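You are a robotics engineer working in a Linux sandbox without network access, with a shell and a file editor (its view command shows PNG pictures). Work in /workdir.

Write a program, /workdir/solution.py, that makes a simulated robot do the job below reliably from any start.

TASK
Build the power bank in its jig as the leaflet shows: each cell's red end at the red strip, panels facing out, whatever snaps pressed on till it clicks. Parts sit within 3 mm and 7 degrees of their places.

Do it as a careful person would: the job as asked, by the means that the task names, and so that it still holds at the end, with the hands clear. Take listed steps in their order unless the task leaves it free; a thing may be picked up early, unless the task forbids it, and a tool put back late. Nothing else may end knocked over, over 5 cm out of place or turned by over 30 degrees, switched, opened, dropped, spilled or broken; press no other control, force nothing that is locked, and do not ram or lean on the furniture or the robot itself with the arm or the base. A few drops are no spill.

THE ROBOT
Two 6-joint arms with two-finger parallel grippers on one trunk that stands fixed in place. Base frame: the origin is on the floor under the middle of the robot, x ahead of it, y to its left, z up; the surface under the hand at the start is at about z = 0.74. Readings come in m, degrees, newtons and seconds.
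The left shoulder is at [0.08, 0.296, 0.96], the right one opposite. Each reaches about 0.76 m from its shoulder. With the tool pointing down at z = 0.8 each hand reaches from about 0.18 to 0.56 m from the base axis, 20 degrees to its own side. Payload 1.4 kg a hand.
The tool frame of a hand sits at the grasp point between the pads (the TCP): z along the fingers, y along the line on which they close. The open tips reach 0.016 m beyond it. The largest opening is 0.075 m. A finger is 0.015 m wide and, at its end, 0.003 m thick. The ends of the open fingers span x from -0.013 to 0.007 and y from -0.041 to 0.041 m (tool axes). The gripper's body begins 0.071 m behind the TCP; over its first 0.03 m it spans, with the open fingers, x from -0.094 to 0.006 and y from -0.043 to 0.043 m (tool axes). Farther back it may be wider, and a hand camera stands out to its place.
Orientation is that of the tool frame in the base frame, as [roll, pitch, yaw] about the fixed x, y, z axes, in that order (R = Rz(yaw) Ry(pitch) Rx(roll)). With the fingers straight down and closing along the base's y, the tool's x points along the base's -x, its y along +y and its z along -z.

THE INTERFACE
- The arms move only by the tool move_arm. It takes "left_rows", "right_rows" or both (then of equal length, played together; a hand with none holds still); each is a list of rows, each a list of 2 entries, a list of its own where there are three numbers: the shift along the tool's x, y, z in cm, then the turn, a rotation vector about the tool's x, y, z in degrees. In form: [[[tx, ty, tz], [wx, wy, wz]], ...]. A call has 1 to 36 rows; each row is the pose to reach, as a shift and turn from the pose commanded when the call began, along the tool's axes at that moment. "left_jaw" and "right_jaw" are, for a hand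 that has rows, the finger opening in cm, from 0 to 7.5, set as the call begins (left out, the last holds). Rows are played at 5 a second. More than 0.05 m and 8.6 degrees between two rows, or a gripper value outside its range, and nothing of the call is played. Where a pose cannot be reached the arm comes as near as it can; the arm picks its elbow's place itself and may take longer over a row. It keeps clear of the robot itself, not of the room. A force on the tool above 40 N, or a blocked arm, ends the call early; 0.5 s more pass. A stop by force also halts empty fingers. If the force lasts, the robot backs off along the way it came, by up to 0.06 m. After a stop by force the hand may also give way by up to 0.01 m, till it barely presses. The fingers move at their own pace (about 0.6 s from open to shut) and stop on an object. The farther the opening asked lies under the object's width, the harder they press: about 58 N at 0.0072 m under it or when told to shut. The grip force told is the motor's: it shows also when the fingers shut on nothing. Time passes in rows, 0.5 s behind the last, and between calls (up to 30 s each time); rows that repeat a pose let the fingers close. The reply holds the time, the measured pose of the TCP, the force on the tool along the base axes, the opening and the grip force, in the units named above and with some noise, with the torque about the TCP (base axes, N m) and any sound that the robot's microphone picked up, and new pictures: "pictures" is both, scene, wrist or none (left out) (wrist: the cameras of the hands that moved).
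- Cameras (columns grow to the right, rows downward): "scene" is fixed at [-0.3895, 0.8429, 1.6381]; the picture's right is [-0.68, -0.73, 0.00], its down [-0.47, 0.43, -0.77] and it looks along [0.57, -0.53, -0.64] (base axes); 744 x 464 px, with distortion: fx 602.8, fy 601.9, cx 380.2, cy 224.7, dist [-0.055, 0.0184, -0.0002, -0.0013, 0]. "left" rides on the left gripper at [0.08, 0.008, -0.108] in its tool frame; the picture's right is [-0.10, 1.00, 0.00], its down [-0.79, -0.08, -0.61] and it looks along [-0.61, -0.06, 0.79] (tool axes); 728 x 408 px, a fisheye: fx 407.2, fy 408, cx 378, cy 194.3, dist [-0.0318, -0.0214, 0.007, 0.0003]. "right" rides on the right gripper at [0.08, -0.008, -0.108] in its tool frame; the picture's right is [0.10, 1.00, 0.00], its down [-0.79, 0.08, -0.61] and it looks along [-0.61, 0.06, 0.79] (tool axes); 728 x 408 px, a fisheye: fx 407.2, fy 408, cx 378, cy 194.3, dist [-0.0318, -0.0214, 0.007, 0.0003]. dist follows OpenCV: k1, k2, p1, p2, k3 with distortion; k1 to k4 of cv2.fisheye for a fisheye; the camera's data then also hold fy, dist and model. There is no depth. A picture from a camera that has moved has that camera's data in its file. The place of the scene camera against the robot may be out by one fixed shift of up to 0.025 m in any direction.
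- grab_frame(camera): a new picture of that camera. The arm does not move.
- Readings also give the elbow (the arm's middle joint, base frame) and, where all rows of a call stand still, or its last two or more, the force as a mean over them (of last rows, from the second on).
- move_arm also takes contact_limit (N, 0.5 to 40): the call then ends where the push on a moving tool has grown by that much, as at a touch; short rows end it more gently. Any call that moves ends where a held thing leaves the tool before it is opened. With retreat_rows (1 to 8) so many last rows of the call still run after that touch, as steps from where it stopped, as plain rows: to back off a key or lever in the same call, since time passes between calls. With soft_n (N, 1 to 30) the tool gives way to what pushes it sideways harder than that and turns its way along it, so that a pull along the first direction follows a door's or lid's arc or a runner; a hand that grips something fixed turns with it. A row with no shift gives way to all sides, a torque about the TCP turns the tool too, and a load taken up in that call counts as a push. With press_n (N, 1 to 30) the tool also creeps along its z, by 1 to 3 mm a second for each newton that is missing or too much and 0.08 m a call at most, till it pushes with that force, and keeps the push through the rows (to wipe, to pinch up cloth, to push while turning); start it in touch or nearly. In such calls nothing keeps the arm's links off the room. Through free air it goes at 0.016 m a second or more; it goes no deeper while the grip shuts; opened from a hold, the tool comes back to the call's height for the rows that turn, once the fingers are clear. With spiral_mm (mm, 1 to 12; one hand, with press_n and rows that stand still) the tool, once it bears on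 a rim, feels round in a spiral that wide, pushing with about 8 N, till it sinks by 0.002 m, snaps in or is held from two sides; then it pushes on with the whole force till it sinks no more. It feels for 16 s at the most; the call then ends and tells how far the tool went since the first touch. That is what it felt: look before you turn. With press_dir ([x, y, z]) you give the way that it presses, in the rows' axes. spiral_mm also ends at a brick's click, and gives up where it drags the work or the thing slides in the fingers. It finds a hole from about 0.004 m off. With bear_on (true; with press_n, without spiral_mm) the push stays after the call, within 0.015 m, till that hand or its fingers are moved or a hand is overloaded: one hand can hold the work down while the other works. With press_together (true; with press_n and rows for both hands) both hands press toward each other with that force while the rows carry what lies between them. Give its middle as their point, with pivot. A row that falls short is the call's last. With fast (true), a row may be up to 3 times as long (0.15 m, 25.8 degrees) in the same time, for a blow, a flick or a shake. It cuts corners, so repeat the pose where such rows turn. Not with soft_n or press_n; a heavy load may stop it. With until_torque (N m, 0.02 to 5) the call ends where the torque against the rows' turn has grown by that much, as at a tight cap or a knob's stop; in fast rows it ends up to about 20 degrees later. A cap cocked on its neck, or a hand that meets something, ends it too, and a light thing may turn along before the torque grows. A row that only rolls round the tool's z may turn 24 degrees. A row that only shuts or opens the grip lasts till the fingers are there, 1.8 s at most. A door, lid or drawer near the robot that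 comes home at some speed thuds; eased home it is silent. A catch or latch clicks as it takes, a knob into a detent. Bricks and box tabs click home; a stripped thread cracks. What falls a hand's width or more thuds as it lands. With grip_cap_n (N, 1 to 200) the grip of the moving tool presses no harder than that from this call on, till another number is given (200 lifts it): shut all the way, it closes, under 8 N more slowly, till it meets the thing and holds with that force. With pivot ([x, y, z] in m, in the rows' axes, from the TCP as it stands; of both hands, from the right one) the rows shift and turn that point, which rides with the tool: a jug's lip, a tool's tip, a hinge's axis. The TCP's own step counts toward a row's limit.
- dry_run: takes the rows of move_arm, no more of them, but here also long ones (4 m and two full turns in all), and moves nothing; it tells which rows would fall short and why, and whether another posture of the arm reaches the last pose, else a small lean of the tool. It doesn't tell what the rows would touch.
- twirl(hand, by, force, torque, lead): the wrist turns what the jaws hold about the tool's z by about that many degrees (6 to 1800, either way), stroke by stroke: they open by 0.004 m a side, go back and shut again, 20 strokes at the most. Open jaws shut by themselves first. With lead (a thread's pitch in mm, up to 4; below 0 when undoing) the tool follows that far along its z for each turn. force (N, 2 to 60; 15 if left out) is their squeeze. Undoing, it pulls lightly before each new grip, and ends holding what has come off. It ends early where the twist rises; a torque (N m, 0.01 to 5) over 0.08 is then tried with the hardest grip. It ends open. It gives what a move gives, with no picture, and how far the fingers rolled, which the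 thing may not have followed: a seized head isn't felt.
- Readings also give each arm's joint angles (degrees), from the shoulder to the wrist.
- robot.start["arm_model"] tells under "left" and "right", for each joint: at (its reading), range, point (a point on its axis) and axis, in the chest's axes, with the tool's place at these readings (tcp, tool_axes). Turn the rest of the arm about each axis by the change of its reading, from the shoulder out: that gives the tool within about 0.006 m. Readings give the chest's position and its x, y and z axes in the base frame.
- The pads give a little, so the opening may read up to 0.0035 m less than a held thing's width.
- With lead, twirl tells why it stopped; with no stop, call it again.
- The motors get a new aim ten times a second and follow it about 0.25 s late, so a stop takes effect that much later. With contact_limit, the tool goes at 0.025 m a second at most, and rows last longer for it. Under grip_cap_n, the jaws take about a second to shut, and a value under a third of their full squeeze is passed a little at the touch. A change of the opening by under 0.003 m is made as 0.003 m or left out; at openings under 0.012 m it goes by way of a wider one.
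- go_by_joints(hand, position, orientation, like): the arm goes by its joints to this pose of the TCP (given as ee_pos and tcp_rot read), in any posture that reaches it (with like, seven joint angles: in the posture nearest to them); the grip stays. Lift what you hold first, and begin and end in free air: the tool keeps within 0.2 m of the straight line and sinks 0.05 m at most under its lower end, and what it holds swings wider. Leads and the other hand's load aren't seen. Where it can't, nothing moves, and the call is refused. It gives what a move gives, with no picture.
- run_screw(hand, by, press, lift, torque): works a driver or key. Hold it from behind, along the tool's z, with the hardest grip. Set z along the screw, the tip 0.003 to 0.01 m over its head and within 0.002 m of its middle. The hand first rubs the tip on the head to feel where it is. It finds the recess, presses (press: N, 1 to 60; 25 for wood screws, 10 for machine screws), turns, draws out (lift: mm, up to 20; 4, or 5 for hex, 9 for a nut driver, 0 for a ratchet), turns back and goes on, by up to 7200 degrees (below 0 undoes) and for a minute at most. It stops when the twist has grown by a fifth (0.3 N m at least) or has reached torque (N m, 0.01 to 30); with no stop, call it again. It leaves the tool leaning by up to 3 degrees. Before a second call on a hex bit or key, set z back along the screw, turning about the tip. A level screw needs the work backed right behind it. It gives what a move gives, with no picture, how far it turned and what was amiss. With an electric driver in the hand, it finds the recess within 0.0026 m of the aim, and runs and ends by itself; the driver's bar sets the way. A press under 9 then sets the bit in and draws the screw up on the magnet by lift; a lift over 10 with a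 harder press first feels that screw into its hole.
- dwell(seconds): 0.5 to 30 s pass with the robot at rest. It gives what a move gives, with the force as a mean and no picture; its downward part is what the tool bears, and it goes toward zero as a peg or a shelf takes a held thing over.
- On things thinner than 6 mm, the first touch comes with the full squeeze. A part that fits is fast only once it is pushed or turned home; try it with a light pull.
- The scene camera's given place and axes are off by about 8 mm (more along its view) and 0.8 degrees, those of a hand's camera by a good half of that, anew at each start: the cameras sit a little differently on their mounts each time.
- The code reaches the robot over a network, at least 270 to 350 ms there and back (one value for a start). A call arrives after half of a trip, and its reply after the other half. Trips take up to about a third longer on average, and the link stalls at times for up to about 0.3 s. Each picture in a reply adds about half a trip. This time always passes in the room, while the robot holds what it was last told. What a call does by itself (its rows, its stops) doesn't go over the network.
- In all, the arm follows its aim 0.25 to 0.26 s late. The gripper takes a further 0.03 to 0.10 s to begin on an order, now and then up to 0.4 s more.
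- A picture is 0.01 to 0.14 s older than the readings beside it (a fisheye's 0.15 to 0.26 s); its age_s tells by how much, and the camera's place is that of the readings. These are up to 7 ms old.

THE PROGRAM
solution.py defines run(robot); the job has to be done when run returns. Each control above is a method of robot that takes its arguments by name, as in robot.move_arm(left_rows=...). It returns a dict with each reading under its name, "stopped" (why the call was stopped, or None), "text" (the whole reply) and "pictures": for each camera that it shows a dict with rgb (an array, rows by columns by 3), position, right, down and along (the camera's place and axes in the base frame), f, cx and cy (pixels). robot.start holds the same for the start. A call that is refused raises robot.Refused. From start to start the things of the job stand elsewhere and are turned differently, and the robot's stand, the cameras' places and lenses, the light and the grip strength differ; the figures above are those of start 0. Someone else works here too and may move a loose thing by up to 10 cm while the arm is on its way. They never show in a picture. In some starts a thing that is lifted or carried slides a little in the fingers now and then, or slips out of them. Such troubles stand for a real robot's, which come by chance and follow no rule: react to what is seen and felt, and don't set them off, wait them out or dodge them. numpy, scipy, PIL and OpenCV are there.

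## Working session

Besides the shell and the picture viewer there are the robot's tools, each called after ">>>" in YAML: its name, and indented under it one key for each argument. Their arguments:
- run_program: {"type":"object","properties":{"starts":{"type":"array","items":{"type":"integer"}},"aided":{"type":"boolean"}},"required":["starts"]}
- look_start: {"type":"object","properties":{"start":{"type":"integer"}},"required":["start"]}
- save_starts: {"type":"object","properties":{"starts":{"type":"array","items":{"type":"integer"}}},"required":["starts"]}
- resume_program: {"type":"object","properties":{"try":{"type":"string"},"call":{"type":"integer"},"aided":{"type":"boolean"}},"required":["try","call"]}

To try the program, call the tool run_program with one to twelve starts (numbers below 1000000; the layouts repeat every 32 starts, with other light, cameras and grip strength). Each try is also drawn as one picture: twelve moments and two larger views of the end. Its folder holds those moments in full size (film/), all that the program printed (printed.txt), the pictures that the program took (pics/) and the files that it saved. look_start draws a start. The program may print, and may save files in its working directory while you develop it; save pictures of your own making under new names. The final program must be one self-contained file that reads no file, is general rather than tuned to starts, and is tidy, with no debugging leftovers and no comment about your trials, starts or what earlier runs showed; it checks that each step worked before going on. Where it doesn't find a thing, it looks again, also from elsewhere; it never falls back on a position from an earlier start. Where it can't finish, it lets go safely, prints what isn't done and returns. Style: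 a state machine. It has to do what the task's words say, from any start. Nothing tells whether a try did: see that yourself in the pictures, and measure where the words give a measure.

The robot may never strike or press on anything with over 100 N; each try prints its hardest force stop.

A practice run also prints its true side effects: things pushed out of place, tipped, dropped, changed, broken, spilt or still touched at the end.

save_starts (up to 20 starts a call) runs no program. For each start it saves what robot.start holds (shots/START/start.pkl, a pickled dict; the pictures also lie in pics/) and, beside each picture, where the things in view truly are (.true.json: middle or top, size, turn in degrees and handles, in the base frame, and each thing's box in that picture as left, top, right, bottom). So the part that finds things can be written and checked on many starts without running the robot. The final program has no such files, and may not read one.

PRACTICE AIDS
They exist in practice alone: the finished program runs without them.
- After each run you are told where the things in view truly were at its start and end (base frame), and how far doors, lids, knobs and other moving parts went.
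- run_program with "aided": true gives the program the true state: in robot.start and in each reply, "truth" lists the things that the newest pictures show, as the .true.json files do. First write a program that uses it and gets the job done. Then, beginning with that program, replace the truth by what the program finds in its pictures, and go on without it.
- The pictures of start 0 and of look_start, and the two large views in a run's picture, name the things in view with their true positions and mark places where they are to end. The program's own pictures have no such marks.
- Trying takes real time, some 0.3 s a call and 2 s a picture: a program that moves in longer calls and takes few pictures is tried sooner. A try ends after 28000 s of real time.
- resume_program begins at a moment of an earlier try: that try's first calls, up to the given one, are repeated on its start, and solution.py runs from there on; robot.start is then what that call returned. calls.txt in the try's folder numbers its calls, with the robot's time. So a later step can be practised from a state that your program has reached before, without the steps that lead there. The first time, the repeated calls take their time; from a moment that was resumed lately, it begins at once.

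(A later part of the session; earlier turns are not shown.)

```bash
cd /workdir; python3 tt.py 034_start{81,86,66} | cut -c1-330 | head -120
```

```text
== 034_start81
[24] overview 469.0 -10.4 740.0 trays 2 missing [] 35s
[26]red_str l c1.2 r-5 p14: 0.3,-3.1,10.8/10.6 ~5~-3.4,-1.1,4.6/3.2 IN see0.72[0.4 0.3 0.6] done t=124
[56]black_s l c0.5 r0 p0: 2.3,3.3,7.9/8.4 ~20~1.6,3.2,6.5/5.6 OUT | 0.4,5.4,7.7/8.6 ~20~0.5,2.6,6.5/5.7 OUT | -0.1,2.7,7.9/8.3 ~20~0.5,2.8,6.8/6.5 OUT [150] ** insert -> put_aside setbacks 3.0 true 439 7 765 y90 t1 
[150] ** put_aside -> bring setbacks 3.0 true 439 7 765 y90 t1 
1.9,4.3,7.7/8.4 ~20~1.0,1.4,6.3/5.3 OUT | 0.9,3.0,7.7/8.2 ~20~2.5,0.3,6.4/5.2 OUT | 0.5,3.5,7.7/8.2 ~20~1.3,0.5,7.0/5.6 OUT [229] ** insert -> put_aside setbacks 6.0 true 439 8 765 y90 t2 
[229] ** put_aside -> bring setbacks 6.0 true 439 8 765 y90 t2 
1.0,2.5,6.7/7.6 ~20~1.1,1.7,7.0/5.3 OUT | 0.9,1.9,7.3/7.4 ~20~0.6,1.4,6.5/4.8 OUT | 1.5,2.2,8.3/8.6 ~20~1.5,0.1,7.8/5.7 OUT [308] ** insert -> give_up setbacks 9.0 true 439 8 765 y90 t2 
[313] ** give_up -> finish setbacks 9.0 true 298 -9 749 y90 t0 
== 034_start86
[24] overview 470.0 -59.9 740.0 trays 2 missing ['display'] 39s
[26]red_str l c1.7 r5 p21: 0.1,-3.2,11.9/12.2 ~20~4.2,-7.7,11.4/11.5 OUT | -1.6,-3.1,10.8/10.6 ~20~4.8,-2.1,10.6/11.4 OUT | -0.5,-1.3,10.2/9.9 ~20~5.5,-4.1,9.7/11.0 OUT [118] ** insert -> put_aside setbacks 3.0 true 504 -24 768 y-90 t1 
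[118] ** put_aside -> bring setbacks 3.0 true 504 -24 768 y-90 t1 
0.7,-1.8,9.4/9.9 ~20~3.6,-2.8,9.2/9.4 OUT | 0.2,-1.3,9.4/8.8 ~20~4.6,-2.1,9.2/9.6 OUT | -0.6,-2.0,8.1 ~20~4.6,-3.1,8.5/8.4 OUT [198] ** insert -> put_aside setbacks 6.0 true 505 -23 765 y-90 t4 
[198] ** put_aside -> bring setbacks 6.0 true 505 -23 765 y-90 t4 
1.0,-1.4,8.6/8.5 ~20~2.2,-1.7,7.5/7.3 OUT | -1.1,-2.4,7.6/6.3 ~20~5.1,-4.3,6.6/7.1 OUT | 1.3,-2.2,6.7/5.9 ~20~2.8,-1.6,7.5/8.1 OUT [277] ** insert -> give_up setbacks 9.0 true 505 -22 764 y-90 t5 
[282] ** give_up -> finish setbacks 9.0 true 297 107 749 y-90 t0 
== 034_start66
[24] overview 468.7 39.7 740.0 trays 2 missing [] 34s
[26]red_str l c0.7 r5 p7: -1.9,-4.3,8.7/8.9 ~6~0.8,-1.2,2.4/1.5 IN see0.60[-0.1 0.0 1.1] done t=120
[53]black_s l c0.5 r0 p0: 0.4,2.8,7.5/8.3 ~3~-2.8,-0.3,2.2/2.2 IN see0.48[0.4 0.3 -2.7] done t=164
[79]cell l c1.0 r0 p13: 0.1,0.7,9.4 ~-1.0,-0.6,5.3/5.3 IN open t=201
[97]cell l c1.3 r-5 p7: -0.0,0.1,8.2 ~-0.7,-0.2,3.7/3.7 IN open t=235
[116]cell l c3.8 D r0 p0: [129]cell l c0.8 r0 p6: [138] ** DROPPED -27.5 -15.1 52.0 -0.6
[140] ** search -> plan setbacks 1.5
[142]cell l c1.3 r-4 p-5: 2.0,0.1,7.8 ~2.0,-0.8,6.3/6.3 IN ~2~open t=342
[166]cell l c3.7 D r1 p-1: [183]cell l c0.7 r0 p-2: 1.1,0.3,8.1 ~0.2,-0.7,5.2/5.2 IN open t=420
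[204]cell l c3.7 D r0 p-7: [218]cell l c0.7 r0 p-2: 0.1,0.8,8.6 ~-0.1,-0.8,5.0/5.0 IN open t=493
[240]cell l c4.6 D r0 p7: [254]cell l c0.8 r0 p-1: -0.2,0.8,8.1 ~0.3,-0.2,5.0/5.0 IN open t=560
s SNAP cell s SNAP cell s SNAP cell s SNAP cell s SNAP cell s SNAP cell [316]circuit r c0.3 r0 p0: 2.4,-2.2,4.8/4.5 ~6~-0.1,1.3,-1.1/-1.4 IN see0.43[0.0 0.4 -0.1] done t=691
[346]display r c0.5 r0 p8: -0.3,-0.1,0.9/1.1 s SNAP done t=737
[370]lamp_pa l c3.7 r-20 p33: 0.4,2.0,9.9/10.7 ~2~-0.0,-0.3,2.2/1.6 IN see0.71[-0.0 -2.2 1.7] done t=786
[394]port_pa r c0.3 r0 p7: -0.2,1.0,6.9/7.2 ~0.4,0.3,3.0/2.9 IN see0.48[0.3 -2.1 1.7] done t=828
[416]bar r c1.0 r-10 p21: -0.9,4.3,3.5/3.6 ~6~3.2,2.1,1.4/1.4 IN s SNAP done t=882
[443]bar r c1.3 r0 p28: 0.3,3.4,2.8/3.4 ~2~4.1,1.3,0.4/1.3 IN s SNAP done t=928
[467]lid l c1.5 r-5 p-21: m? m? 0.7,0.2,1.6/-0.3 ~-0.8,0.5,1.5/-0.7 IN s SNAP done t=987
[497]button r c2.8 r-1 p32: 4.4,-2.1,1.6 ~5.1,-2.9,0.2/0.2 IN open t=1037
[527] !! stopped in row 8 (right hand): the arm was blocked (hand on something outside); the commanded pose is now the measured one
[527] ** HALTED stopped in row 8 (right hand): the arm was blocked (hand on something outside); the commanded pose is now the measured one
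nosnap(r,p30) [528] ** tap -> check setbacks 1.0 true 455 98 783 y108 t0 
see0.00[0.0 0.0 0.0] see0.00[0.0 0.0 0.0] see0.00[0.0 0.0 0.0] [537] ** check -> plan setbacks 2.0 true 455 98 783 y108 t0 
[541] ** inspect -> search setbacks 3.0
[601] ** search -> plan setbacks 3.0
[601] ** plan -> search setbacks 4.0
[661] ** search -> plan setbacks 4.0
[661] ** plan -> search setbacks 5.0
[722] ** search -> plan setbacks 5.0
[722] ** plan -> search setbacks 6.0
[782] ** search -> plan setbacks 6.0
[782] ** plan -> search setbacks 7.0
[843] ** search -> plan setbacks 7.0
[843] ** plan -> search setbacks 8.0
[904] ** search -> plan setbacks 8.0
[904] ** plan -> give_up setbacks 9.0
[904] ** give_up -> finish setbacks 9.0
```

```bash
cd /workdir; cat src/g_parts.py; cat src/k_rig.py; ls runs/034_start81 runs/034_start81/pics | head -40
```

```text
# ---------------------------------------------------------------- the parts, their seats and the ways to hold them

PAD_OUTLINE = np.array([(6.8, 16), (-5, 16), (-17, 2), (-26, -11)]) * MM
PAD = 11 * MM * Z
PAD_POINTS = np.array([(x, 0, z) for x in (-5, 0, 5) for z in (2, 9, 15)]) * MM
HALF_TURN = turn(Z, np.pi)
EITHER_WAY = (np.eye(4), HALF_TURN)


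class Grasps:
    """Poses of the tool in a part's frame, each with the width that it grips and a cost."""

    def __init__(self):
        self.poses, self.widths, self.costs = np.zeros((0, 4, 4)), np.zeros(0), np.zeros(0)

    def add(self, T, width, cost):
        self.poses, self.widths = np.vstack([self.poses, [T]]), np.r_[self.widths, width * MM]
        self.costs = np.r_[self.costs, cost]

    def from_above(self, across, width, spots, down=-Z):
        """Grasps that close along `across`, at several leans. A spot (x, y, z, cost) is where the fingertips reach."""
        for y in (across, -across):
            for pitch in range(-35, 43, 7):
                R = np.column_stack([np.cross(y, down), y, down]) @ rot(-Y * pitch * DEG)
                corners = PAD_OUTLINE[:, :1] * R[:, 0] + PAD_OUTLINE[:, 1:] * R[:, 2]
                pad = R @ PAD
                pad += down * ((corners @ down).max() - pad @ down)
                for *spot, cost in spots:
                    self.add(pose(R, np.array(spot) * MM - pad), width, cost + (pitch / 30) ** 2)
        return self

    def all_round(self, width, depths):
        """Grasps that close along y and come from any side. A depth (mm, cost) is how far the tips pass the middle."""
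        for side in np.eye(4), HALF_TURN:
            for angle in np.arange(0, 360, 7.5) * DEG:
                for depth, cost in depths:
                    self.add(turn(Y, angle) @ side @ shift(-MM, 0, depth * MM - TIP), width, cost + np.sin(2 * angle) ** 2 / 2)
        return self


@dataclass
class Guides:
    """How a part goes into its seat; heights are over the seat, all in millimetres."""

    entry: float                # where it meets the highest rim
    ledge: float                # where it hangs when it misses
    sink: float                 # by how much it has to drop from where it first landed to count as in
    low: float                  # under which it is in, wherever it first landed
    home: float                 # where it is let go
    stroke: tuple = (0, 0)      # how far it is rubbed to and fro
    edging: tuple = (0,)        # through which offsets it is edged meanwhile, square to the strokes
    snap: str = ""              # "held" or "tapped": whether it is first pressed on before or after it is let go

    def __post_init__(self):
        for name in "entry", "ledge", "sink", "low", "home", "stroke", "edging":
            setattr(self, name, np.array(getattr(self, name)) * MM)

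    def zigzag(self):
        """The offsets at which the part is set down and at which its strokes end."""
        across = np.interp(np.arange(0, len(self.edging) - 1, 0.1), np.arange(len(self.edging)), self.edging)
        sides = np.r_[0, (-1) ** np.arange(len(across) - 1)]
        return np.outer(across, self.stroke == 0) + np.outer(sides, self.stroke)


@dataclass(eq=False)
class Kind:
    """What the parts of one kind have in common."""

    name: str
    shape: Shape
    hues: list                  # the colours to look for
    grasps: Grasps
    seats: list                 # in the housing (mm)
    guides: Guides
    rests: tuple = (np.eye(4),)  # the turns in which it may lie; the first is upright
    twins: tuple = (np.eye(4),)  # the turns that leave it as it was
    flips: tuple = ()           # the turns that leave its outline as it was, but not its marks
    guises: tuple = ()          # the ways of lying that look much alike from one side
    axle: np.ndarray = None     # about which it is round
    roll: int = 25              # how far the hand may lean sideways when it takes the part
    play: float = 14 * MM       # how much wider than the part the fingers best open
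    levels: float = 10 * DEG    # up to which tilt it is taken to lie flat
    stands: bool = True         # whether it can be put down upright on the table

    def __post_init__(self):
        self.seats = [shift(*np.array(seat) * MM) for seat in self.seats]
        self.size = self.shape.bounds[1] - self.shape.bounds[0]
        self.foot = self.shape.bounds[0] * Z
        self.area = 0.25 * self.size.min() * self.size.max()
        self.ends = np.outer(BOTH, self.size / 2 * (X if self.size[0] >= self.size[1] else Y))

    def likelihood(self, T):
        """A part is likeliest to stand upright, and least likely to lie upside down."""
        return 0.9 + 0.1 * T[2, 2] if len(self.rests) > 1 else 1.0

    def half_height(self, T):
        return -(self.shape.points @ T[2, :3]).min()

    def stances(self, T):
        """The poses that look like T and suit the grasps: a round part may be spun about its axle."""
        if self.axle is None:
            return [T]
        spins = T @ np.array([turn(self.axle, angle) for angle in np.arange(0, 360, 3) * DEG])
        if abs(T[2, :3] @ self.axle) > 0.9:
            return spins[:60:6]
        return [spins[(spins[:, 2, :3] @ np.roll(self.axle, 1)).argmax()]]


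def quarter_turns(axis, quarters=(1, 2, 3)):
    return [np.eye(4)] + [turn(axis, q * np.pi / 2) for q in quarters]


def strip_kind(name, colour, hue, side):
    grasps = Grasps().from_above(Y, 3.3, [(x, 0, 0.6, (x / 45) ** 2) for x in np.arange(-55, 56, 11)])
    guides = Guides(11, 8.6, 3.7, 3.6, 3, (3.5, 0), np.array([-3.5, 3, -8]) * side)
    return Kind(name, strip_shape(colour), [hue], grasps, [(BAY, 34.8 * side, 17.6)], guides,
                quarter_turns(X, [1]), EITHER_WAY, roll=40, stands=False)


def panel_kind(name, shape, hue, end):
    grasps = Grasps().from_above(X, 3.6, [(0, y, 1.3, (y / 15) ** 2) for y in np.arange(-14, 15, 7)])
    guides = Guides(10.8, 10.7, 6.5, 4.4, 2, (0, 2.8), np.array([0, -2.5, 2]) * end)
    return Kind(name, shape, [hue], grasps, [(103.4 * end, 0, 21.4)], guides,
                quarter_turns(Y, [1, 3]), flips=[HALF_TURN], roll=40, stands=False)


def cell_kind():
    grasps = Grasps().from_above(X, 18, [(0, y, -4, (y / 20) ** 2) for y in np.arange(-18, 19, 6)])
    grasps.from_above(Y, 65, [(0, 0, -3, 3)])
    guides = Guides(17.3, 14.5, 7, 10, 4.5, (0, 2.5), (0, 1), "tapped")
    return Kind("cell", cell_shape(), ["green"], grasps, [(x, 0, 18) for x in BAYS[::-1]], guides, flips=[HALF_TURN], axle=Y, levels=0)


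def board_kind():
    grasps = Grasps().from_above(Y, 33.4, [(x, 0, -0.8, ((x - 9) / 6) ** 2) for x in (7, 9, 11)])
    grasps.from_above(Y, 48, [(x, 0, -6, 1.5 + (x / 10) ** 2) for x in (-6, 0, 6)])
    return Kind("circuit board", board_shape(), ["green"], grasps, [(80, 0, 18)], Guides(4.3, 4.3, 3.3, 0.6, 0, (0, 3), (2.5, -2.5, 3)),
                quarter_turns(Y, [2]), flips=[HALF_TURN], play=9 * MM)


def display_kind():
    grasps = Grasps().all_round(27, [(3.5, 0), (1, 0.4)])
    grasps.from_above(X, 14, [(0, y, -3, 0.3 + (y / 8) ** 2) for y in (-5, 0, 5)])
    return Kind("display", display_shape(), ["blue", "pale"], grasps, [(71, 0, 24.3)],
                Guides(0, 0, 0, 0, 0, snap="held"), quarter_turns(Y, [1, 3, 2]), EITHER_WAY, quarter_turns(Y, [1, 3, 2])[1:])


def bar_kind():
    spots = [(x, 0, z, (x / 40) ** 2 + cost) for x in np.arange(-60, 61, 10) for z, cost in ((-1.9, 0), (-1.2, 0.3))]
    return Kind("bar", bar_shape(), ["yellow"], Grasps().from_above(Y, 12, spots), [(BAY, 16 * s, 30.2) for s in BOTH],
                Guides(3.8, 3.8, 1.2, -2.5, 1.5, (3.5, 0), (4, -2.5, 3), "held"), twins=EITHER_WAY, roll=40)


def lid_kind():
    grasps = Grasps().from_above(Y, 14.5, [(x, 0, 6.3, (x / 22) ** 2) for x in np.arange(-30, 31, 10)])
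    return Kind("lid", lid_shape(), ["blue"], grasps, [(0, 0, LID_SEAT)], Guides(13.5, 5, 4.5, 3.5, 1.5, (3, 0), (0, 2.5, -2.5), "held"),
                flips=[HALF_TURN], roll=55)


def button_kind():
    grasps = Grasps().all_round(14.7, [(2.5, 0.6), (0.5, 1.2), (-1.5, 2)])
    grasps.from_above(Y, 14.7, [(0, 0, -3.7, 0), (0, 0, -2.5, 0.3)])
    for down in X, -X:
        grasps.from_above(Y, 14.7, [(5 * down[0], 0, z, 0.3 + (z / 4) ** 2) for z in (0, 2, 3.5)], down)
    guides = Guides(5.4, 5.4, 2, 1.5, 1.5, (0, 3), (4.5, -2.5, 3), "tapped")
    spins = [turn(Z, angle * DEG) for angle in range(0, 360, 20)]
    return Kind("button", button_shape(), ["red"], grasps, [(-78.2, 0, 43.1)], guides, quarter_turns(Y, [3, 2]), spins,
                [turn(Y, np.pi)], [np.eye(4)] + [spin @ turn(Y, np.pi / 2) for spin in spins[:9]], Z)


def kinds_in_order():
    """The kinds of parts by name, in the order of the leaflet."""
    kinds = [strip_kind("red strip", RED, "red", 1), strip_kind("black strip", BLACK, "black", -1), cell_kind(), board_kind(),
             display_kind(), panel_kind("lamp panel", lamp_panel_shape(), "pale", -1),
             panel_kind("port panel", port_panel_shape(), "orange", 1), bar_kind(), lid_kind(), button_kind()]
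    return {kind.name: kind for kind in kinds}


class Body:
    """A thing in the room; a part also has its kind and, once built in, its seat."""

    def __init__(self, shape, T, kind=None, cov=None):
        self.shape, self.pose, self.kind, self.cov = shape, T, kind, cov
        self.seat, self.anchor, self.shunned = None, None, []

    def pin(self, arm, q):
        """Notes from where the pose was taken, so that it follows what is learnt about that arm."""
        self.anchor = arm, q, inv(arm.pose_at(q)) @ self.pose

    def constrain(self, rows, wanted, doubt):
        """Moves the pose in its likeliest way so that rows @ (small motion) comes to what is wanted."""
        gain = self.cov @ rows.T @ np.linalg.inv(rows @ self.cov @ rows.T + doubt ** 2 * np.eye(len(rows)))
        self.pose, self.cov = self.pose @ from_twist(gain @ wanted), self.cov - gain @ rows @ self.cov

    @property
    def place(self):
        return self.pose[:3, 3]

    def hook(self, way):
        """Where a fingertip has to be to pull the body that way: just behind it and under its top."""
        points = apply(self.pose, self.shape.points) - self.place
        return self.place + way * ((points @ way).min() - 6 * MM) + Z * (points[:, 2].max() - 4 * MM)

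    def distance(self, points):
        return self.shape.distance(apply(inv(self.pose), points))


# ---------------------------------------------------------------- moving the arms

PRESSES = (20, 27, 33)      # newtons, one after the other till the click


class Halted(Exception):
    """A move ended early."""


def between(A, B, count):
    """Poses along the straight way from A to B, ending with B."""
    turning = rotvec(A[:3, :3].T @ B[:3, :3])
    return [pose(A[:3, :3] @ rot(turning * s), A[:3, 3] + s * (B[:3, 3] - A[:3, 3])) for s in np.arange(1, count + 1) / count]


def strides(A, B, step):
    """How many rows the way from A to B takes."""
    twist = to_twist(inv(A) @ B)
    return int(max(norm(twist[:3]) / step, norm(twist[3:]) / (7 * DEG))) + 1


class Rig:
    """The robot's controls, in terms of paths of joint angles. It counts the snaps heard, less those that popped open."""

    def __init__(self, robot):
        self.robot, self.arms = robot, [Arm(hand, robot.start) for hand in SIDE]
        self.snaps = self.pops = 0

    def call(self, control, **arguments):
        try:
            reply = getattr(self.robot, control)(**arguments)
        except self.robot.Refused as reason:
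            raise Halted(reason) from None
        for arm in self.arms:
            arm.read(reply)
        heard = str(reply.get("heard"))
        self.snaps += heard.count("click") + heard.count("snap") - heard.count("pop")
        self.pops += heard.count("pop")
        return reply

    def jump(self, arm, q):
        """Goes by the joints; afterwards the commanded pose is known exactly."""
        T = arm.base @ chain(q)[0]
        angles = Rotation.from_matrix(T[:3, :3]).as_euler("xyz", degrees=True)
        self.call("go_by_joints", hand=arm.hand, position=T[:3, 3].tolist(), orientation=angles.tolist(),
                  like=(np.insert(q, 2, 0) / DEG).tolist())
        arm.aim, arm.adrift = q, False

    def play(self, arm, path, jaw=None, pictures="none"):
        """Moves through the joint angles of a path."""
        steps = [arm.aim]
        for q in map(within_limits, path):
            count = max(strides(chain(steps[-1])[0], chain(q)[0], 0.04), int(np.abs(q - steps[-1]).max() / (10 * DEG)) + 1)
            steps += list(np.linspace(steps[-1], q, count + 1)[1:])
        options = {} if jaw is None else {arm.hand + "_jaw": 100 * min(max(jaw, 0.0), WIDE)}
        for first in range(1, len(steps), 36):
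            origin, part = inv(chain(arm.aim)[0]), steps[first:first + 36]
            twists = [to_twist(origin @ chain(q)[0]) for q in part]
            options[arm.hand + "_rows"] = [[(t[:3] * 100).tolist(), (t[3:] / DEG).tolist()] for t in twists]
            reply = self.call("move_arm", pictures=pictures, **options)
            options, arm.aim = {}, part[-1]
            if reply["stopped"] or any("out of reach" in key for key in reply):
                arm.aim, arm.adrift = arm.q, True
                raise Halted(reply["stopped"] or "a pose is out of reach")
        return reply

    def look(self, arm):
        """The hand's picture, once the arm has come to rest."""
        for _ in range(3):
            before = arm.pose
            reply = self.play(arm, [arm.aim], pictures="wrist")
            if norm((arm.pose - before)[:3, 3]) < 1.5 * MM:
                break
        return View(arm, reply["pictures"][arm.hand]).mask_fingers()

    def grip(self, arm, jaw):
        self.play(arm, [arm.aim], jaw)

    def relax(self, arm):
        """Takes all strain out of the arm, so that it stays where it is when it lets go."""
        self.play(arm, [arm.q])

    def line(self, arm, T, step=0.02):
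        """The path straight from the commanded pose to T."""
        start = arm.pose_at(arm.aim)
        return [arm.joints_for(A) for A in between(start, T, strides(start, T, step))]

    def raised(self, arm, q, floor):
        """Joint angles at which the hand and what it holds are clear of the floor and of the robot."""
        T = arm.pose_at(q)
        points = hand_points(T, max(arm.opening, arm.jaw))
        lowest = points[:, 2].min()
        if arm.holding:
            lowest = min(lowest, apply(T @ inv(arm.grasp), arm.holding.shape.corners)[:, 2].min())
        lift = max(floor - lowest, 0) * Z + off_shoulder(arm, T)
        lift += off_plate(points + lift)
        return within_limits(arm.joints_for(shift(*lift) @ T)) if lift.any() else q

    def route(self, arm, T, floor):
        """The path that rises clear of the floor, crosses over by the joints and comes down to T."""
        end = arm.joints_for(T)
        up, over = self.raised(arm, arm.aim, floor), self.raised(arm, end, floor)
        across = np.linspace(up, over, strides(chain(up)[0], chain(over)[0], 0.03) + 1)[1:]
        down = between(arm.pose_at(over), T, strides(arm.pose_at(over), T, 0.015))
        return (self.line(arm, arm.pose_at(up)) + [self.raised(arm, q, floor) for q in across] +
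                [arm.joints_for(A) for A in down])

    def settle(self, arm, T, point, across, upright, tries, step=3 * MM):
        """Goes straight to T, then makes up for friction till a point of the tool is within the given distances."""
        path = self.line(arm, shift(*arm.bias) @ T, step)
        for _ in range(tries):
            self.play(arm, path)
            miss = apply(T, point) - apply(arm.pose, point)
            arm.bias = (arm.bias + 0.8 * miss).clip(-8 * MM, 8 * MM)
            if (np.abs(miss) < [across, across, upright]).all():
                break
            path = [arm.joints_for(shift(*arm.bias) @ T)]
        return miss

    def hop(self, arm, T, top, bottom):
        """Lifts the command to a height over T, moves it across, and lowers it gently to another height."""
        start, T = arm.pose_at(arm.aim), shift(*arm.bias[:2]) @ T
        lift = T[2, 3] + top - start[2, 3]
        poses = [shift(z=lift * s) @ start for s in (0.6, 1, 1)] if lift > 5 * MM else []
        poses += [shift(z=z) @ T for z in np.linspace(top, bottom, int((top - bottom) / (3 * MM)) + 2)]
        self.play(arm, [arm.joints_for(A) for A in poses])

    def rub(self, arm, T, point, load, push):
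        """Bears with a load on a point of the tool and pushes it along to where T puts it; then the push ends."""
        q, point = arm.joints_for(T), apply(T, point)
        rest = q + arm.torques(q, -load * Z, point) / STIFFNESS
        far = rest + (arm.torques(q, push, point) + FRICTION * np.tanh((q - arm.q) / (0.3 * DEG))) / STIFFNESS
        self.play(arm, [*np.linspace(arm.aim, far, 4)[1:], far, far, rest] if push.any() else [rest, rest])

    def press(self, arm, point, snaps):
        """Presses down with a point of the tool, harder each time, till there are more snaps than that."""
        rest, point = arm.q, apply(arm.pose, point)
        with suppress(Halted):
            for force in PRESSES:
                strain = arm.torques(rest, -force * Z, point) / STIFFNESS
                self.play(arm, [rest + s * strain for s in (0.25, 0.45, 0.6, 0.75, 0.88, 1, 1, 1, 0.7, 0.4, 0.2, 0.1)])
                if self.snaps > snaps:
                    break
runs/034_start81:
calls.txt
film
film.png
log.pkl
pics
printed.txt
solution.py
st
trace.txt

runs/034_start81/pics:
000_left.json
000_left.png
000_right.json
000_right.png
000_scene.json
000_scene.png
005_left.json
005_left.png
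007_left.json
007_left.png
010_left.json
010_left.png
012_left.json
012_left.png
015_left.json
015_left.png
019_right.json
019_right.png
021_right.json
021_right.png
024_right.json
024_right.png
026_right.json
026_right.png
029_right.json
029_right.png
033_left.json
033_left.png
```

```bash
cd /workdir; cat src/d_models.py; sed -n 1,200p runs/034_start81/trace.txt | cut -c1-220 | sed -n 55,130p
```

```text
# ---------------------------------------------------------------- what the things look like (mm)
# All frames are turned like the housing's: x toward its port end, y toward its red side, z up.

GREY, FLOOR, METAL = (150, 152, 152), (122, 124, 124), (135, 126, 120)
WOOD, DARK_WOOD, PEG = (190, 140, 80), (125, 85, 48), (100, 65, 35)
RED, BLACK, WHITE, ORANGE = (185, 32, 26), (46, 44, 42), (208, 198, 185), (220, 100, 15)
GREEN, DARK_GREEN, YELLOW, BLUE, BRASS = (55, 160, 85), (25, 115, 55), (205, 175, 20), (40, 80, 140), (205, 160, 95)
SCREEN, GLOW, DIGIT, LAMP_RIM = (35, 35, 42), (35, 37, 48), (70, 110, 180), (140, 135, 130)
MIRRORED, MIRRORED_WOOD, HOLE, BORE = (25, 80, 40), (130, 105, 85), (35, 25, 20), (90, 12, 10)
BOTH = (-1, 1)
BAY, PITCH, LID_SEAT = -18.0, 22.17, 41.4
BAYS = [BAY + (i - 2.5) * PITCH for i in range(6)]


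def jig_shape():
    boxes = [(-119, 119, -53.9, 53.9, 0, 6, DARK_WOOD)]
    for s in BOTH:
        for e in BOTH:
            boxes += [(109.7 * e, 119.8 * e, 22.1 * s, 52.1 * s, 6, 13.2, DARK_WOOD),
                      (75.2 * e, 109.7 * e, 41.7 * s, 52.1 * s, 6, 13.2, DARK_WOOD)]
    tabs = [(119 * e, 145 * e, -11, 11, 0, 2, METAL) for e in BOTH]
    return Shape(boxes + tabs, [(2, (134 * e, 0, 4), 4.5, 2, METAL) for e in BOTH])


def housing_shape():
    """Its origin lies on the table under its middle."""
    boxes, pins = [(-108, 108, -40, 40, 6, 9, FLOOR)], []
    boxes += [(BAY + i * PITCH - 1.3, BAY + i * PITCH + 1.3, -32.5, 32.5, 9, 17.6, GREY) for i in range(-3, 4)]
    for s in BOTH:
        boxes += [(BAY - 3 * PITCH, BAY + 3 * PITCH, 22 * s, 31 * s, 9, 9.05, RED if s > 0 else BLACK),
                  (-108, 108, 37.05 * s, 40.05 * s, 6, 19.9, GREY), (63.5, 95.5, 15 * s, 24 * s, 9, 12.95, GREY)]
        pins.append((2, (71, 19.3 * s, 15.1), 1.6, 2.15, GREY))
        for e in BOTH:
            post, stop = BAY + 74 * e, BAY + 72 * e
            pins.append((2, (post, 16 * s, 29.6), 1.8, 1.9, GREY))
            boxes += [(post - 4, post + 4, 10 * s, 22 * s, 9, 27.7, GREY),
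                      (stop - 1.35, stop + 1.35, 30.2 * s, 37.05 * s, 9, 17.5, GREY),
                      (106 * e, 108 * e, 26 * s, 37.05 * s, 9, 19.7, GREY),
                      (98.1 * e, 100.8 * e, 26 * s, 37.05 * s, 9, 19.7, GREY),
                      (100.8 * e, 106 * e, 30.6 * s, 37.05 * s, 9, 19.7, GREY)]
    return Shape(boxes, pins)


def cell_tray_shape():
    """Its origin lies on the table under the red strip's holder."""
    boxes = [(-139.3, 139.3, -161, 28.1, 0, 8, WOOD)]
    for s in BOTH:
        for e in BOTH:
            boxes += [(48.2 * e, 62 * e, y + 2.4 * s, y + 10.3 * s, 8, 14.1, DARK_WOOD) for y in (0, -46)]
            for x in np.arange(-120, 121, 48) + 8.2 * s:
                boxes.append((x - 1.8, x + 1.8, 16.3 * e - 120, 27.7 * e - 120, 8, 11.2, PEG))
    return Shape(boxes)


def part_tray_shape():
    """Its origin lies on the table under the circuit board's holder."""
    boxes = [(-134.6, 144.4, -41, 148.3, 0, 8, WOOD)]
    for s in BOTH:
        boxes += [(5 + 45.2 * s, 5 + 54.9 * s, 61.7, 136.4, 8, 15.7, DARK_WOOD), (-10, 10, 7 * s, 15 * s, 8, 15.7, DARK_WOOD)]
        boxes += [(x + 2.7 * s, x + 10.5 * s, 16.1 * e, 27.9 * e, 8, 14.1, DARK_WOOD) for x in (-115, -65) for e in BOTH]
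    return Shape(boxes)


def strip_shape(colour):
    pads = [(x - BAY - 4.5, x - BAY + 4.5, -1.85, 1.85, -5.2, 6.4, BRASS) for x in BAYS]
    return Shape([(-70, 70, -1.62, 1.62, -8.6, 8.6, colour)] + pads)


def cell_shape():
    return Shape(cylinders=[(1, (0, -4.95, 0), 8.9, 27.55, GREEN), (1, (0, 27.55, 0), 8.9, 4.95, RED),
                            (1, (0, -32.5, 0), 7, 0.05, (170, 130, 90)), (1, (0, 32.5, 0), 4.2, 0.05, (150, 110, 75))])


def gloom_shape():
    """The shadow on the ribs round a cell in its bay."""
    return Shape([(-PITCH / 2 - 1.3, PITCH / 2 + 1.3, -32.5, 32.5, -0.4, -0.35, BLACK)])


def board_shape():
    """The sides of the ports mirror the board."""
    boxes = [(-17, 17, -24, 24, -5, -3.6, DARK_GREEN), (-14.85, -3.2, -13, 13, -3.6, -0.9, BLACK)]
    for s in BOTH:
        boxes += [(2.8, 16.95, 2.25 * s, 16.7 * s, -3.6, 4.65, MIRRORED), (2.8, 17, 2.25 * s, 16.7 * s, 4.65, 4.7, METAL),
                  (16.95, 17, 2.25 * s, 16.7 * s, -3.6, 4.65, MIRRORED_WOOD), (17, 17.05, 3.4 * s, 15.6 * s, -2, 3.2, HOLE)]
    return Shape(boxes, [(2, (-8.85, 19.5 * s, -3.6), 2.46, 0.05, (150, 110, 75)) for s in BOTH], step=1.5)


def display_shape():
    eights = [(2, (1.95 * e, 3.67 * s, z), radius, 0.02, colour) for s in BOTH for e in BOTH
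              for z, radius, colour in ((7.0, 2.88, DIGIT), (7.04, 1.08, GLOW))]
    return Shape([(-7, 7, -13.5, 13.5, -6.9, 6.9, WHITE), (-5.67, 5.67, -12.14, 12.14, 6.9, 6.93, SCREEN),
                  (-5, 5, -7, 7, 6.93, 6.96, GLOW)], eights, step=1)


def lamp_panel_shape():
    lamps = [(0, (-out, y, 0), radius, 0.05, colour) for y in (-15.2, 0, 15.2)
             for out, radius, colour in ((1.8, 6.4, LAMP_RIM), (1.85, 3.1, YELLOW))]
    return Shape([(-1.8, 1.8, -30.2, 30.2, -12.4, 12.4, WHITE)], lamps, step=1.5)


def port_panel_shape():
    ports = [(1.8, 1.85, 3.4 * s, 15.6 * s, -6.6, -0.8, BLACK) for s in BOTH]
    return Shape([(-1.8, 1.8, -30.2, 30.2, -12.4, 12.4, ORANGE)] + ports, step=1.5)


def bar_shape():
    return Shape([(-80, 80, -6, 6, -2.5, 2.5, YELLOW)], [(2, (74.1 * s, 0, 2.5), 2.47, 0.05, (85, 70, 25)) for s in BOTH])


def lid_shape(z=0.0, beneath=()):
    boxes = [(-108, 108, -39.8, 39.8, -6.5, -3.5, BLUE), (-47.5, 47.5, -6.6, 6.6, 12.7, 21.4, BLACK),
             (62, 80, -16, 16, -3.5, -3.45, BLACK)]
    for s in BOTH:
        boxes += [(37.3 * s, 47.7 * s, -5.5, 5.5, -3.5, 12.7, BLUE), (-108, 108, 26 * s, 39.8 * s, -21.5, -6.5, BLUE)]
    return Shape([(*box[:4], box[4] + z, box[5] + z, box[6]) for box in boxes] + list(beneath),
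                 [(2, (-78.2, 0, z - 0.8), 2.45, 2.7, WHITE)])


def closed_shape():
    """The housing with its panels and its lid on."""
    return lid_shape(LID_SEAT, [(-108, 108, -40, 40, 6, 9, GREY), (-108, 108, 26, 40, 9, 19.9, GREY),
                                (-108, 108, -40, -26, 9, 19.9, GREY), (-105.2, 0, -30, 30, 9, 33.2, WHITE),
                                (0, 105.2, -30, 30, 9, 33.2, ORANGE)])


def button_shape():
    return Shape(cylinders=[(2, (0, 0, 0), 7.35, 5.25, RED), (2, (0, 0, -5.25), 3.0, 0.03, BORE)], step=1)
[79]   rub -3.5 0.9 -0.7 -0.1 -> -1.1 0.9 6.3 -0.1 ends 5.9 6.7 F [-1.6, 0.1, 1.0]
[80]   rub 3.5 0.2 0.4 -0.1 -> 1.3 -0.6 6.2 -0.0 ends 6.4 6.0 F [0.2, -0.4, 1.6]
[81]   rub -3.5 -0.4 -0.9 -0.1 -> -0.5 -0.0 6.0 -0.1 ends 5.5 6.5 F [-0.3, 0.4, 2.5]
[82]   rub 3.5 -1.1 0.6 -0.1 -> 1.7 -0.5 6.6 0.1 ends 6.6 6.7 F [6.5, -5.4, 0.5]
[83]   rub -3.5 -1.7 -1.1 -0.1 -> -0.6 -0.9 5.4 0.1 ends 4.8 6.0 F [-7.9, 6.9, 1.7]
[84]   rub 3.5 -2.4 0.8 -0.1 -> 2.1 -0.8 6.3 0.2 ends 6.1 6.6 F [2.5, -2.4, 2.8]
[85]   rub -3.5 -3.0 -1.3 -0.2 -> 0.5 -1.9 5.9 -0.1 ends 5.1 6.7 F [-5.8, 7.2, 1.2]
[86]   rub 3.5 -1.9 0.9 -0.2 -> 3.1 -0.8 6.2 0.1 ends 6.1 6.3 F [5.3, -4.3, 2.4]
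[87]   rub -3.5 -0.8 -1.6 -0.2 -> -1.1 -0.3 5.9 0.1 ends 5.5 6.3 F [-4.6, 3.1, 1.8]
[88]   rub 3.5 0.3 0.9 -0.3 -> 2.1 -0.5 6.3 -0.0 ends 6.5 6.1 F [0.3, -1.3, 1.5]
[89]   rub -3.5 1.4 -1.8 -0.3 -> -0.6 0.1 6.0 0.1 ends 5.6 6.4 F [2.3, -2.3, -0.4]
[90]   rub 3.5 2.5 1.0 -0.3 -> 1.8 1.1 5.8 0.2 ends 5.8 5.8 F [-1.8, 2.2, 3.2]
[91]   rub -3.5 3.6 -2.1 -0.2 -> -0.7 1.0 6.4 -0.0 ends 6.2 6.5 F [6.0, -7.5, 1.4]
[92]   rub 3.5 4.7 1.1 -0.1 -> 2.0 2.8 6.3 0.1 ends 6.3 6.2 F [4.6, -5.2, 2.0]
[93]   rub -3.5 5.8 -2.3 0.0 -> -1.1 2.4 6.0 -0.0 ends 6.1 6.0 F [-4.3, 3.3, 1.0]
[94]   rub 3.5 6.9 1.3 0.0 -> 1.6 3.2 6.0 0.1 ends 6.5 5.6 F [2.9, -3.3, 2.7]
[94]   rubbed False
[94] ** insert -> bring setbacks 1.0 true 439 8 765 y90 t1 (est 433.3 8.4 774.0)
[96]     fit part 0.67 n47 d -0.3 -0.2 0.4 -0.2 0.2 -0.0
[96]    gauge d -0.0 0.0 0.0 0.0 0.0 0.0 
[96]     fit housing 0.62 n785 d 0.5 0.2 0.1 0.0 0.1 -0.1
[96]   measure True 0.3 0.8 28.5 -0.0 -0.2 0.1 true 438 9 787 y90 t0 (est 435.5 6.4 786.2)
[99]   settle -1.0 0.7 1.1 bias 0.4 -1.0 -1.7
[100]     fit part 0.62 n48 d -0.3 -0.2 0.5 -0.2 0.3 -0.0
[100]    gauge d -0.0 0.0 0.0 -0.0 -0.0 0.0 
[100]     fit housing 0.57 n762 d -0.3 0.9 -0.0 0.2 0.2 -0.0
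[100]   measure True 1.2 0.5 16.0 -0.1 -0.3 -0.0 true 438 8 775 y90 t0 (est 435.9 6.0 773.5)
[103]   hop 0.0 3.5 -> 0.4 5.4 8.2 0.0 ends 7.7 8.6 F [-6.5, 5.4, 1.8]
[104]   rub 0.4 5.4 0.0 0.0 -> 1.7 4.4 8.4 -0.0 ends 8.1 8.6 F [0.5, -1.8, 2.7]
[105]   rub 3.5 2.9 0.5 0.0 -> 2.9 2.5 8.2 -0.1 ends 8.0 8.3 F [-5.9, 5.3, 1.3]
[106]   rub -3.5 2.2 -0.5 -0.0 -> -2.8 1.7 7.8 -0.2 ends 7.8 7.8 F [-1.1, 1.2, 2.2]
[107]   rub 3.5 1.5 0.5 0.0 -> 1.0 -0.3 6.9 0.0 ends 7.2 6.7 F [-4.5, 4.9, 2.1]
[108]   rub -3.5 0.9 -0.6 0.0 -> -1.8 0.7 7.3 -0.1 ends 6.9 7.7 F [2.0, -2.9, 1.7]
[109]   rub 3.5 0.2 0.7 0.2 -> 1.5 -0.3 6.4 -0.1 ends 6.7 6.2 F [2.4, -1.8, 2.0]
[110]   rub -3.5 -0.4 -0.7 0.1 -> -1.6 0.5 6.1 0.0 ends 5.6 6.7 F [-2.2, 2.7, 1.7]
[111]   rub 3.5 -1.1 0.9 0.2 -> 1.7 1.7 6.6 0.1 ends 6.6 6.6 F [4.4, -4.3, 1.8]
[112]   rub -3.5 -1.7 -0.8 -0.0 -> -0.4 0.1 6.6 -0.1 ends 5.8 7.4 F [4.6, -4.4, 2.5]
[113]   rub 3.5 -2.4 1.0 0.0 -> 1.5 -1.1 6.2 0.2 ends 6.0 6.3 F [-7.1, 6.2, 2.1]
[114]   rub -3.5 -3.0 -1.1 -0.1 -> 0.1 -2.1 6.4 -0.2 ends 5.8 7.1 F [2.8, -2.0, 1.6]
[115]   rub 3.5 -1.9 1.2 -0.1 -> 3.4 -1.8 6.5 0.1 ends 6.3 6.7 F [2.9, -2.7, 2.2]
[116]   rub -3.5 -0.8 -1.4 -0.2 -> -0.9 -0.6 6.5 0.0 ends 6.0 7.1 F [3.9, -3.9, 4.0]
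[117]   rub 3.5 0.3 1.2 -0.1 -> 2.0 -0.6 6.5 0.1 ends 6.8 6.3 F [1.6, -1.4, 0.9]
[118]   rub -3.5 1.4 -1.6 -0.2 -> -2.0 -0.9 7.0 0.0 ends 7.0 7.0 F [-5.0, 3.1, -0.2]
[119]   rub 3.5 2.5 1.3 -0.0 -> 2.5 0.1 6.4 0.2 ends 6.5 6.3 F [-2.4, 1.6, 0.3]
[120]   rub -3.5 3.6 -1.7 -0.0 -> -1.3 0.5 6.5 -0.1 ends 6.3 6.7 F [-1.3, 0.0, 3.0]
[121]   rub 3.5 4.7 1.4 0.2 -> 1.2 2.4 6.8 0.2 ends 6.8 6.8 F [7.7, -6.1, 1.7]
[122]   rub -3.5 5.8 -1.9 0.2 -> -1.8 1.8 6.3 -0.0 ends 6.2 6.4 F [-4.3, 2.5, 1.7]
[123]   rub 3.5 6.9 1.6 0.3 -> 0.5 2.6 6.1 0.2 ends 6.5 5.7 F [-6.0, 3.5, 2.9]
[123]   rubbed False
[123] ** insert -> bring setbacks 2.0 true 439 8 765 y90 t1 (est 435.9 6.0 773.5)
[126]     fit part 0.65 n48 d -0.3 -0.2 0.4 -0.2 0.2 0.0
[126]    gauge d -0.0 0.0 0.0 -0.0 -0.0 0.0 
[126]     fit housing 0.59 n775 d 0.7 0.6 0.1 0.1 0.0 -0.1
[126]   measure True -0.9 0.3 25.6 -0.1 -0.1 0.1 true 438 10 784 y90 t0 (est 435.6 7.4 783.3)
[128]   settle -0.2 0.2 0.2 bias -0.6 0.5 -2.1
[129]     fit part 0.64 n49 d -0.3 -0.2 0.5 -0.2 0.3 -0.0
[129]    gauge d -0.0 0.0 0.0 0.0 -0.0 -0.0 
[129]     fit housing 0.57 n736 d 0.5 0.6 0.1 0.0 0.1 -0.0
[129]   measure True -0.0 0.4 17.2 0.2 -0.3 -0.0 true 438 9 776 y90 t0 (est 435.8 6.7 774.9)
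[130]   hop 0.0 3.5 -> -0.1 2.7 8.1 0.1 ends 7.9 8.3 F [1.3, -1.7, 2.7]
[131]   rub -0.1 2.7 0.0 0.0 -> 0.1 2.3 8.1 0.1 ends 7.9 8.3 F [1.0, -1.3, 2.3]
[132]   rub 3.5 2.9 0.5 0.0 -> 2.1 2.2 8.0 0.1 ends 7.8 8.3 F [-1.5, 2.2, 1.6]
[133]   rub -3.5 2.2 -0.5 -0.0 -> -2.0 1.4 6.8 -0.0 ends 6.6 6.9 F [6.3, -6.9, 1.0]
[134]   rub 3.5 1.5 0.6 0.0 -> 0.0 0.5 6.0 0.2 ends 6.7 5.3 F [-8.1, 6.8, 2.1]
[135]   rub -3.5 0.9 -0.6 0.1 -> -0.8 -0.1 6.1 -0.1 ends 5.5 6.7 F [-4.2, 3.8, 3.1]
[136]   rub 3.5 0.2 0.9 0.1 -> 0.9 0.1 6.3 -0.0 ends 6.4 6.2 F [3.3, -3.2, 2.3]
[137]   rub -3.5 -0.4 -0.8 0.1 -> -2.1 0.2 6.0 -0.1 ends 5.4 6.6 F [-1.9, 2.5, 1.3]
[138]   rub 3.5 -1.1 1.1 0.1 -> 2.8 -0.2 6.4 -0.0 ends 6.1 6.6 F [2.8, -4.0, 2.6]
[139]   rub -3.5 -1.7 -0.9 0.1 -> -1.0 -0.5 6.2 -0.0 ends 5.6 6.8 F [-4.8, 4.8, 1.8]
[140]   rub 3.5 -2.4 1.2 0.1 -> 3.4 -0.7 6.4 0.1 ends 6.1 6.7 F [6.1, -4.7, 2.9]
[141]   rub -3.5 -3.0 -1.1 0.0 -> -1.5 -1.4 6.0 -0.0 ends 5.2 6.8 F [-1.9, 1.8, 2.5]
[142]   rub 3.5 -1.9 1.2 -0.1 -> 1.2 -1.1 6.1 0.3 ends 6.0 6.2 F [-5.0, 5.2, 2.5]
[143]   rub -3.5 -0.8 -1.3 -0.1 -> -1.9 -1.7 5.8 -0.0 ends 5.9 5.7 F [-7.1, 6.4, 2.0]
[144]   rub 3.5 0.3 1.3 -0.1 -> 2.8 -1.8 5.8 0.1 ends 6.0 5.6 F [-3.2, 3.0, 1.3]
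[145]   rub -3.5 1.4 -1.4 -0.1 -> -2.1 -0.5 5.8 -0.1 ends 5.6 5.9 F [-3.5, 2.5, 1.7]
[146]   rub 3.5 2.5 1.4 0.0 -> 2.2 0.0 5.7 -0.1 ends 5.9 5.5 F [-5.8, 5.0, 2.9]
```

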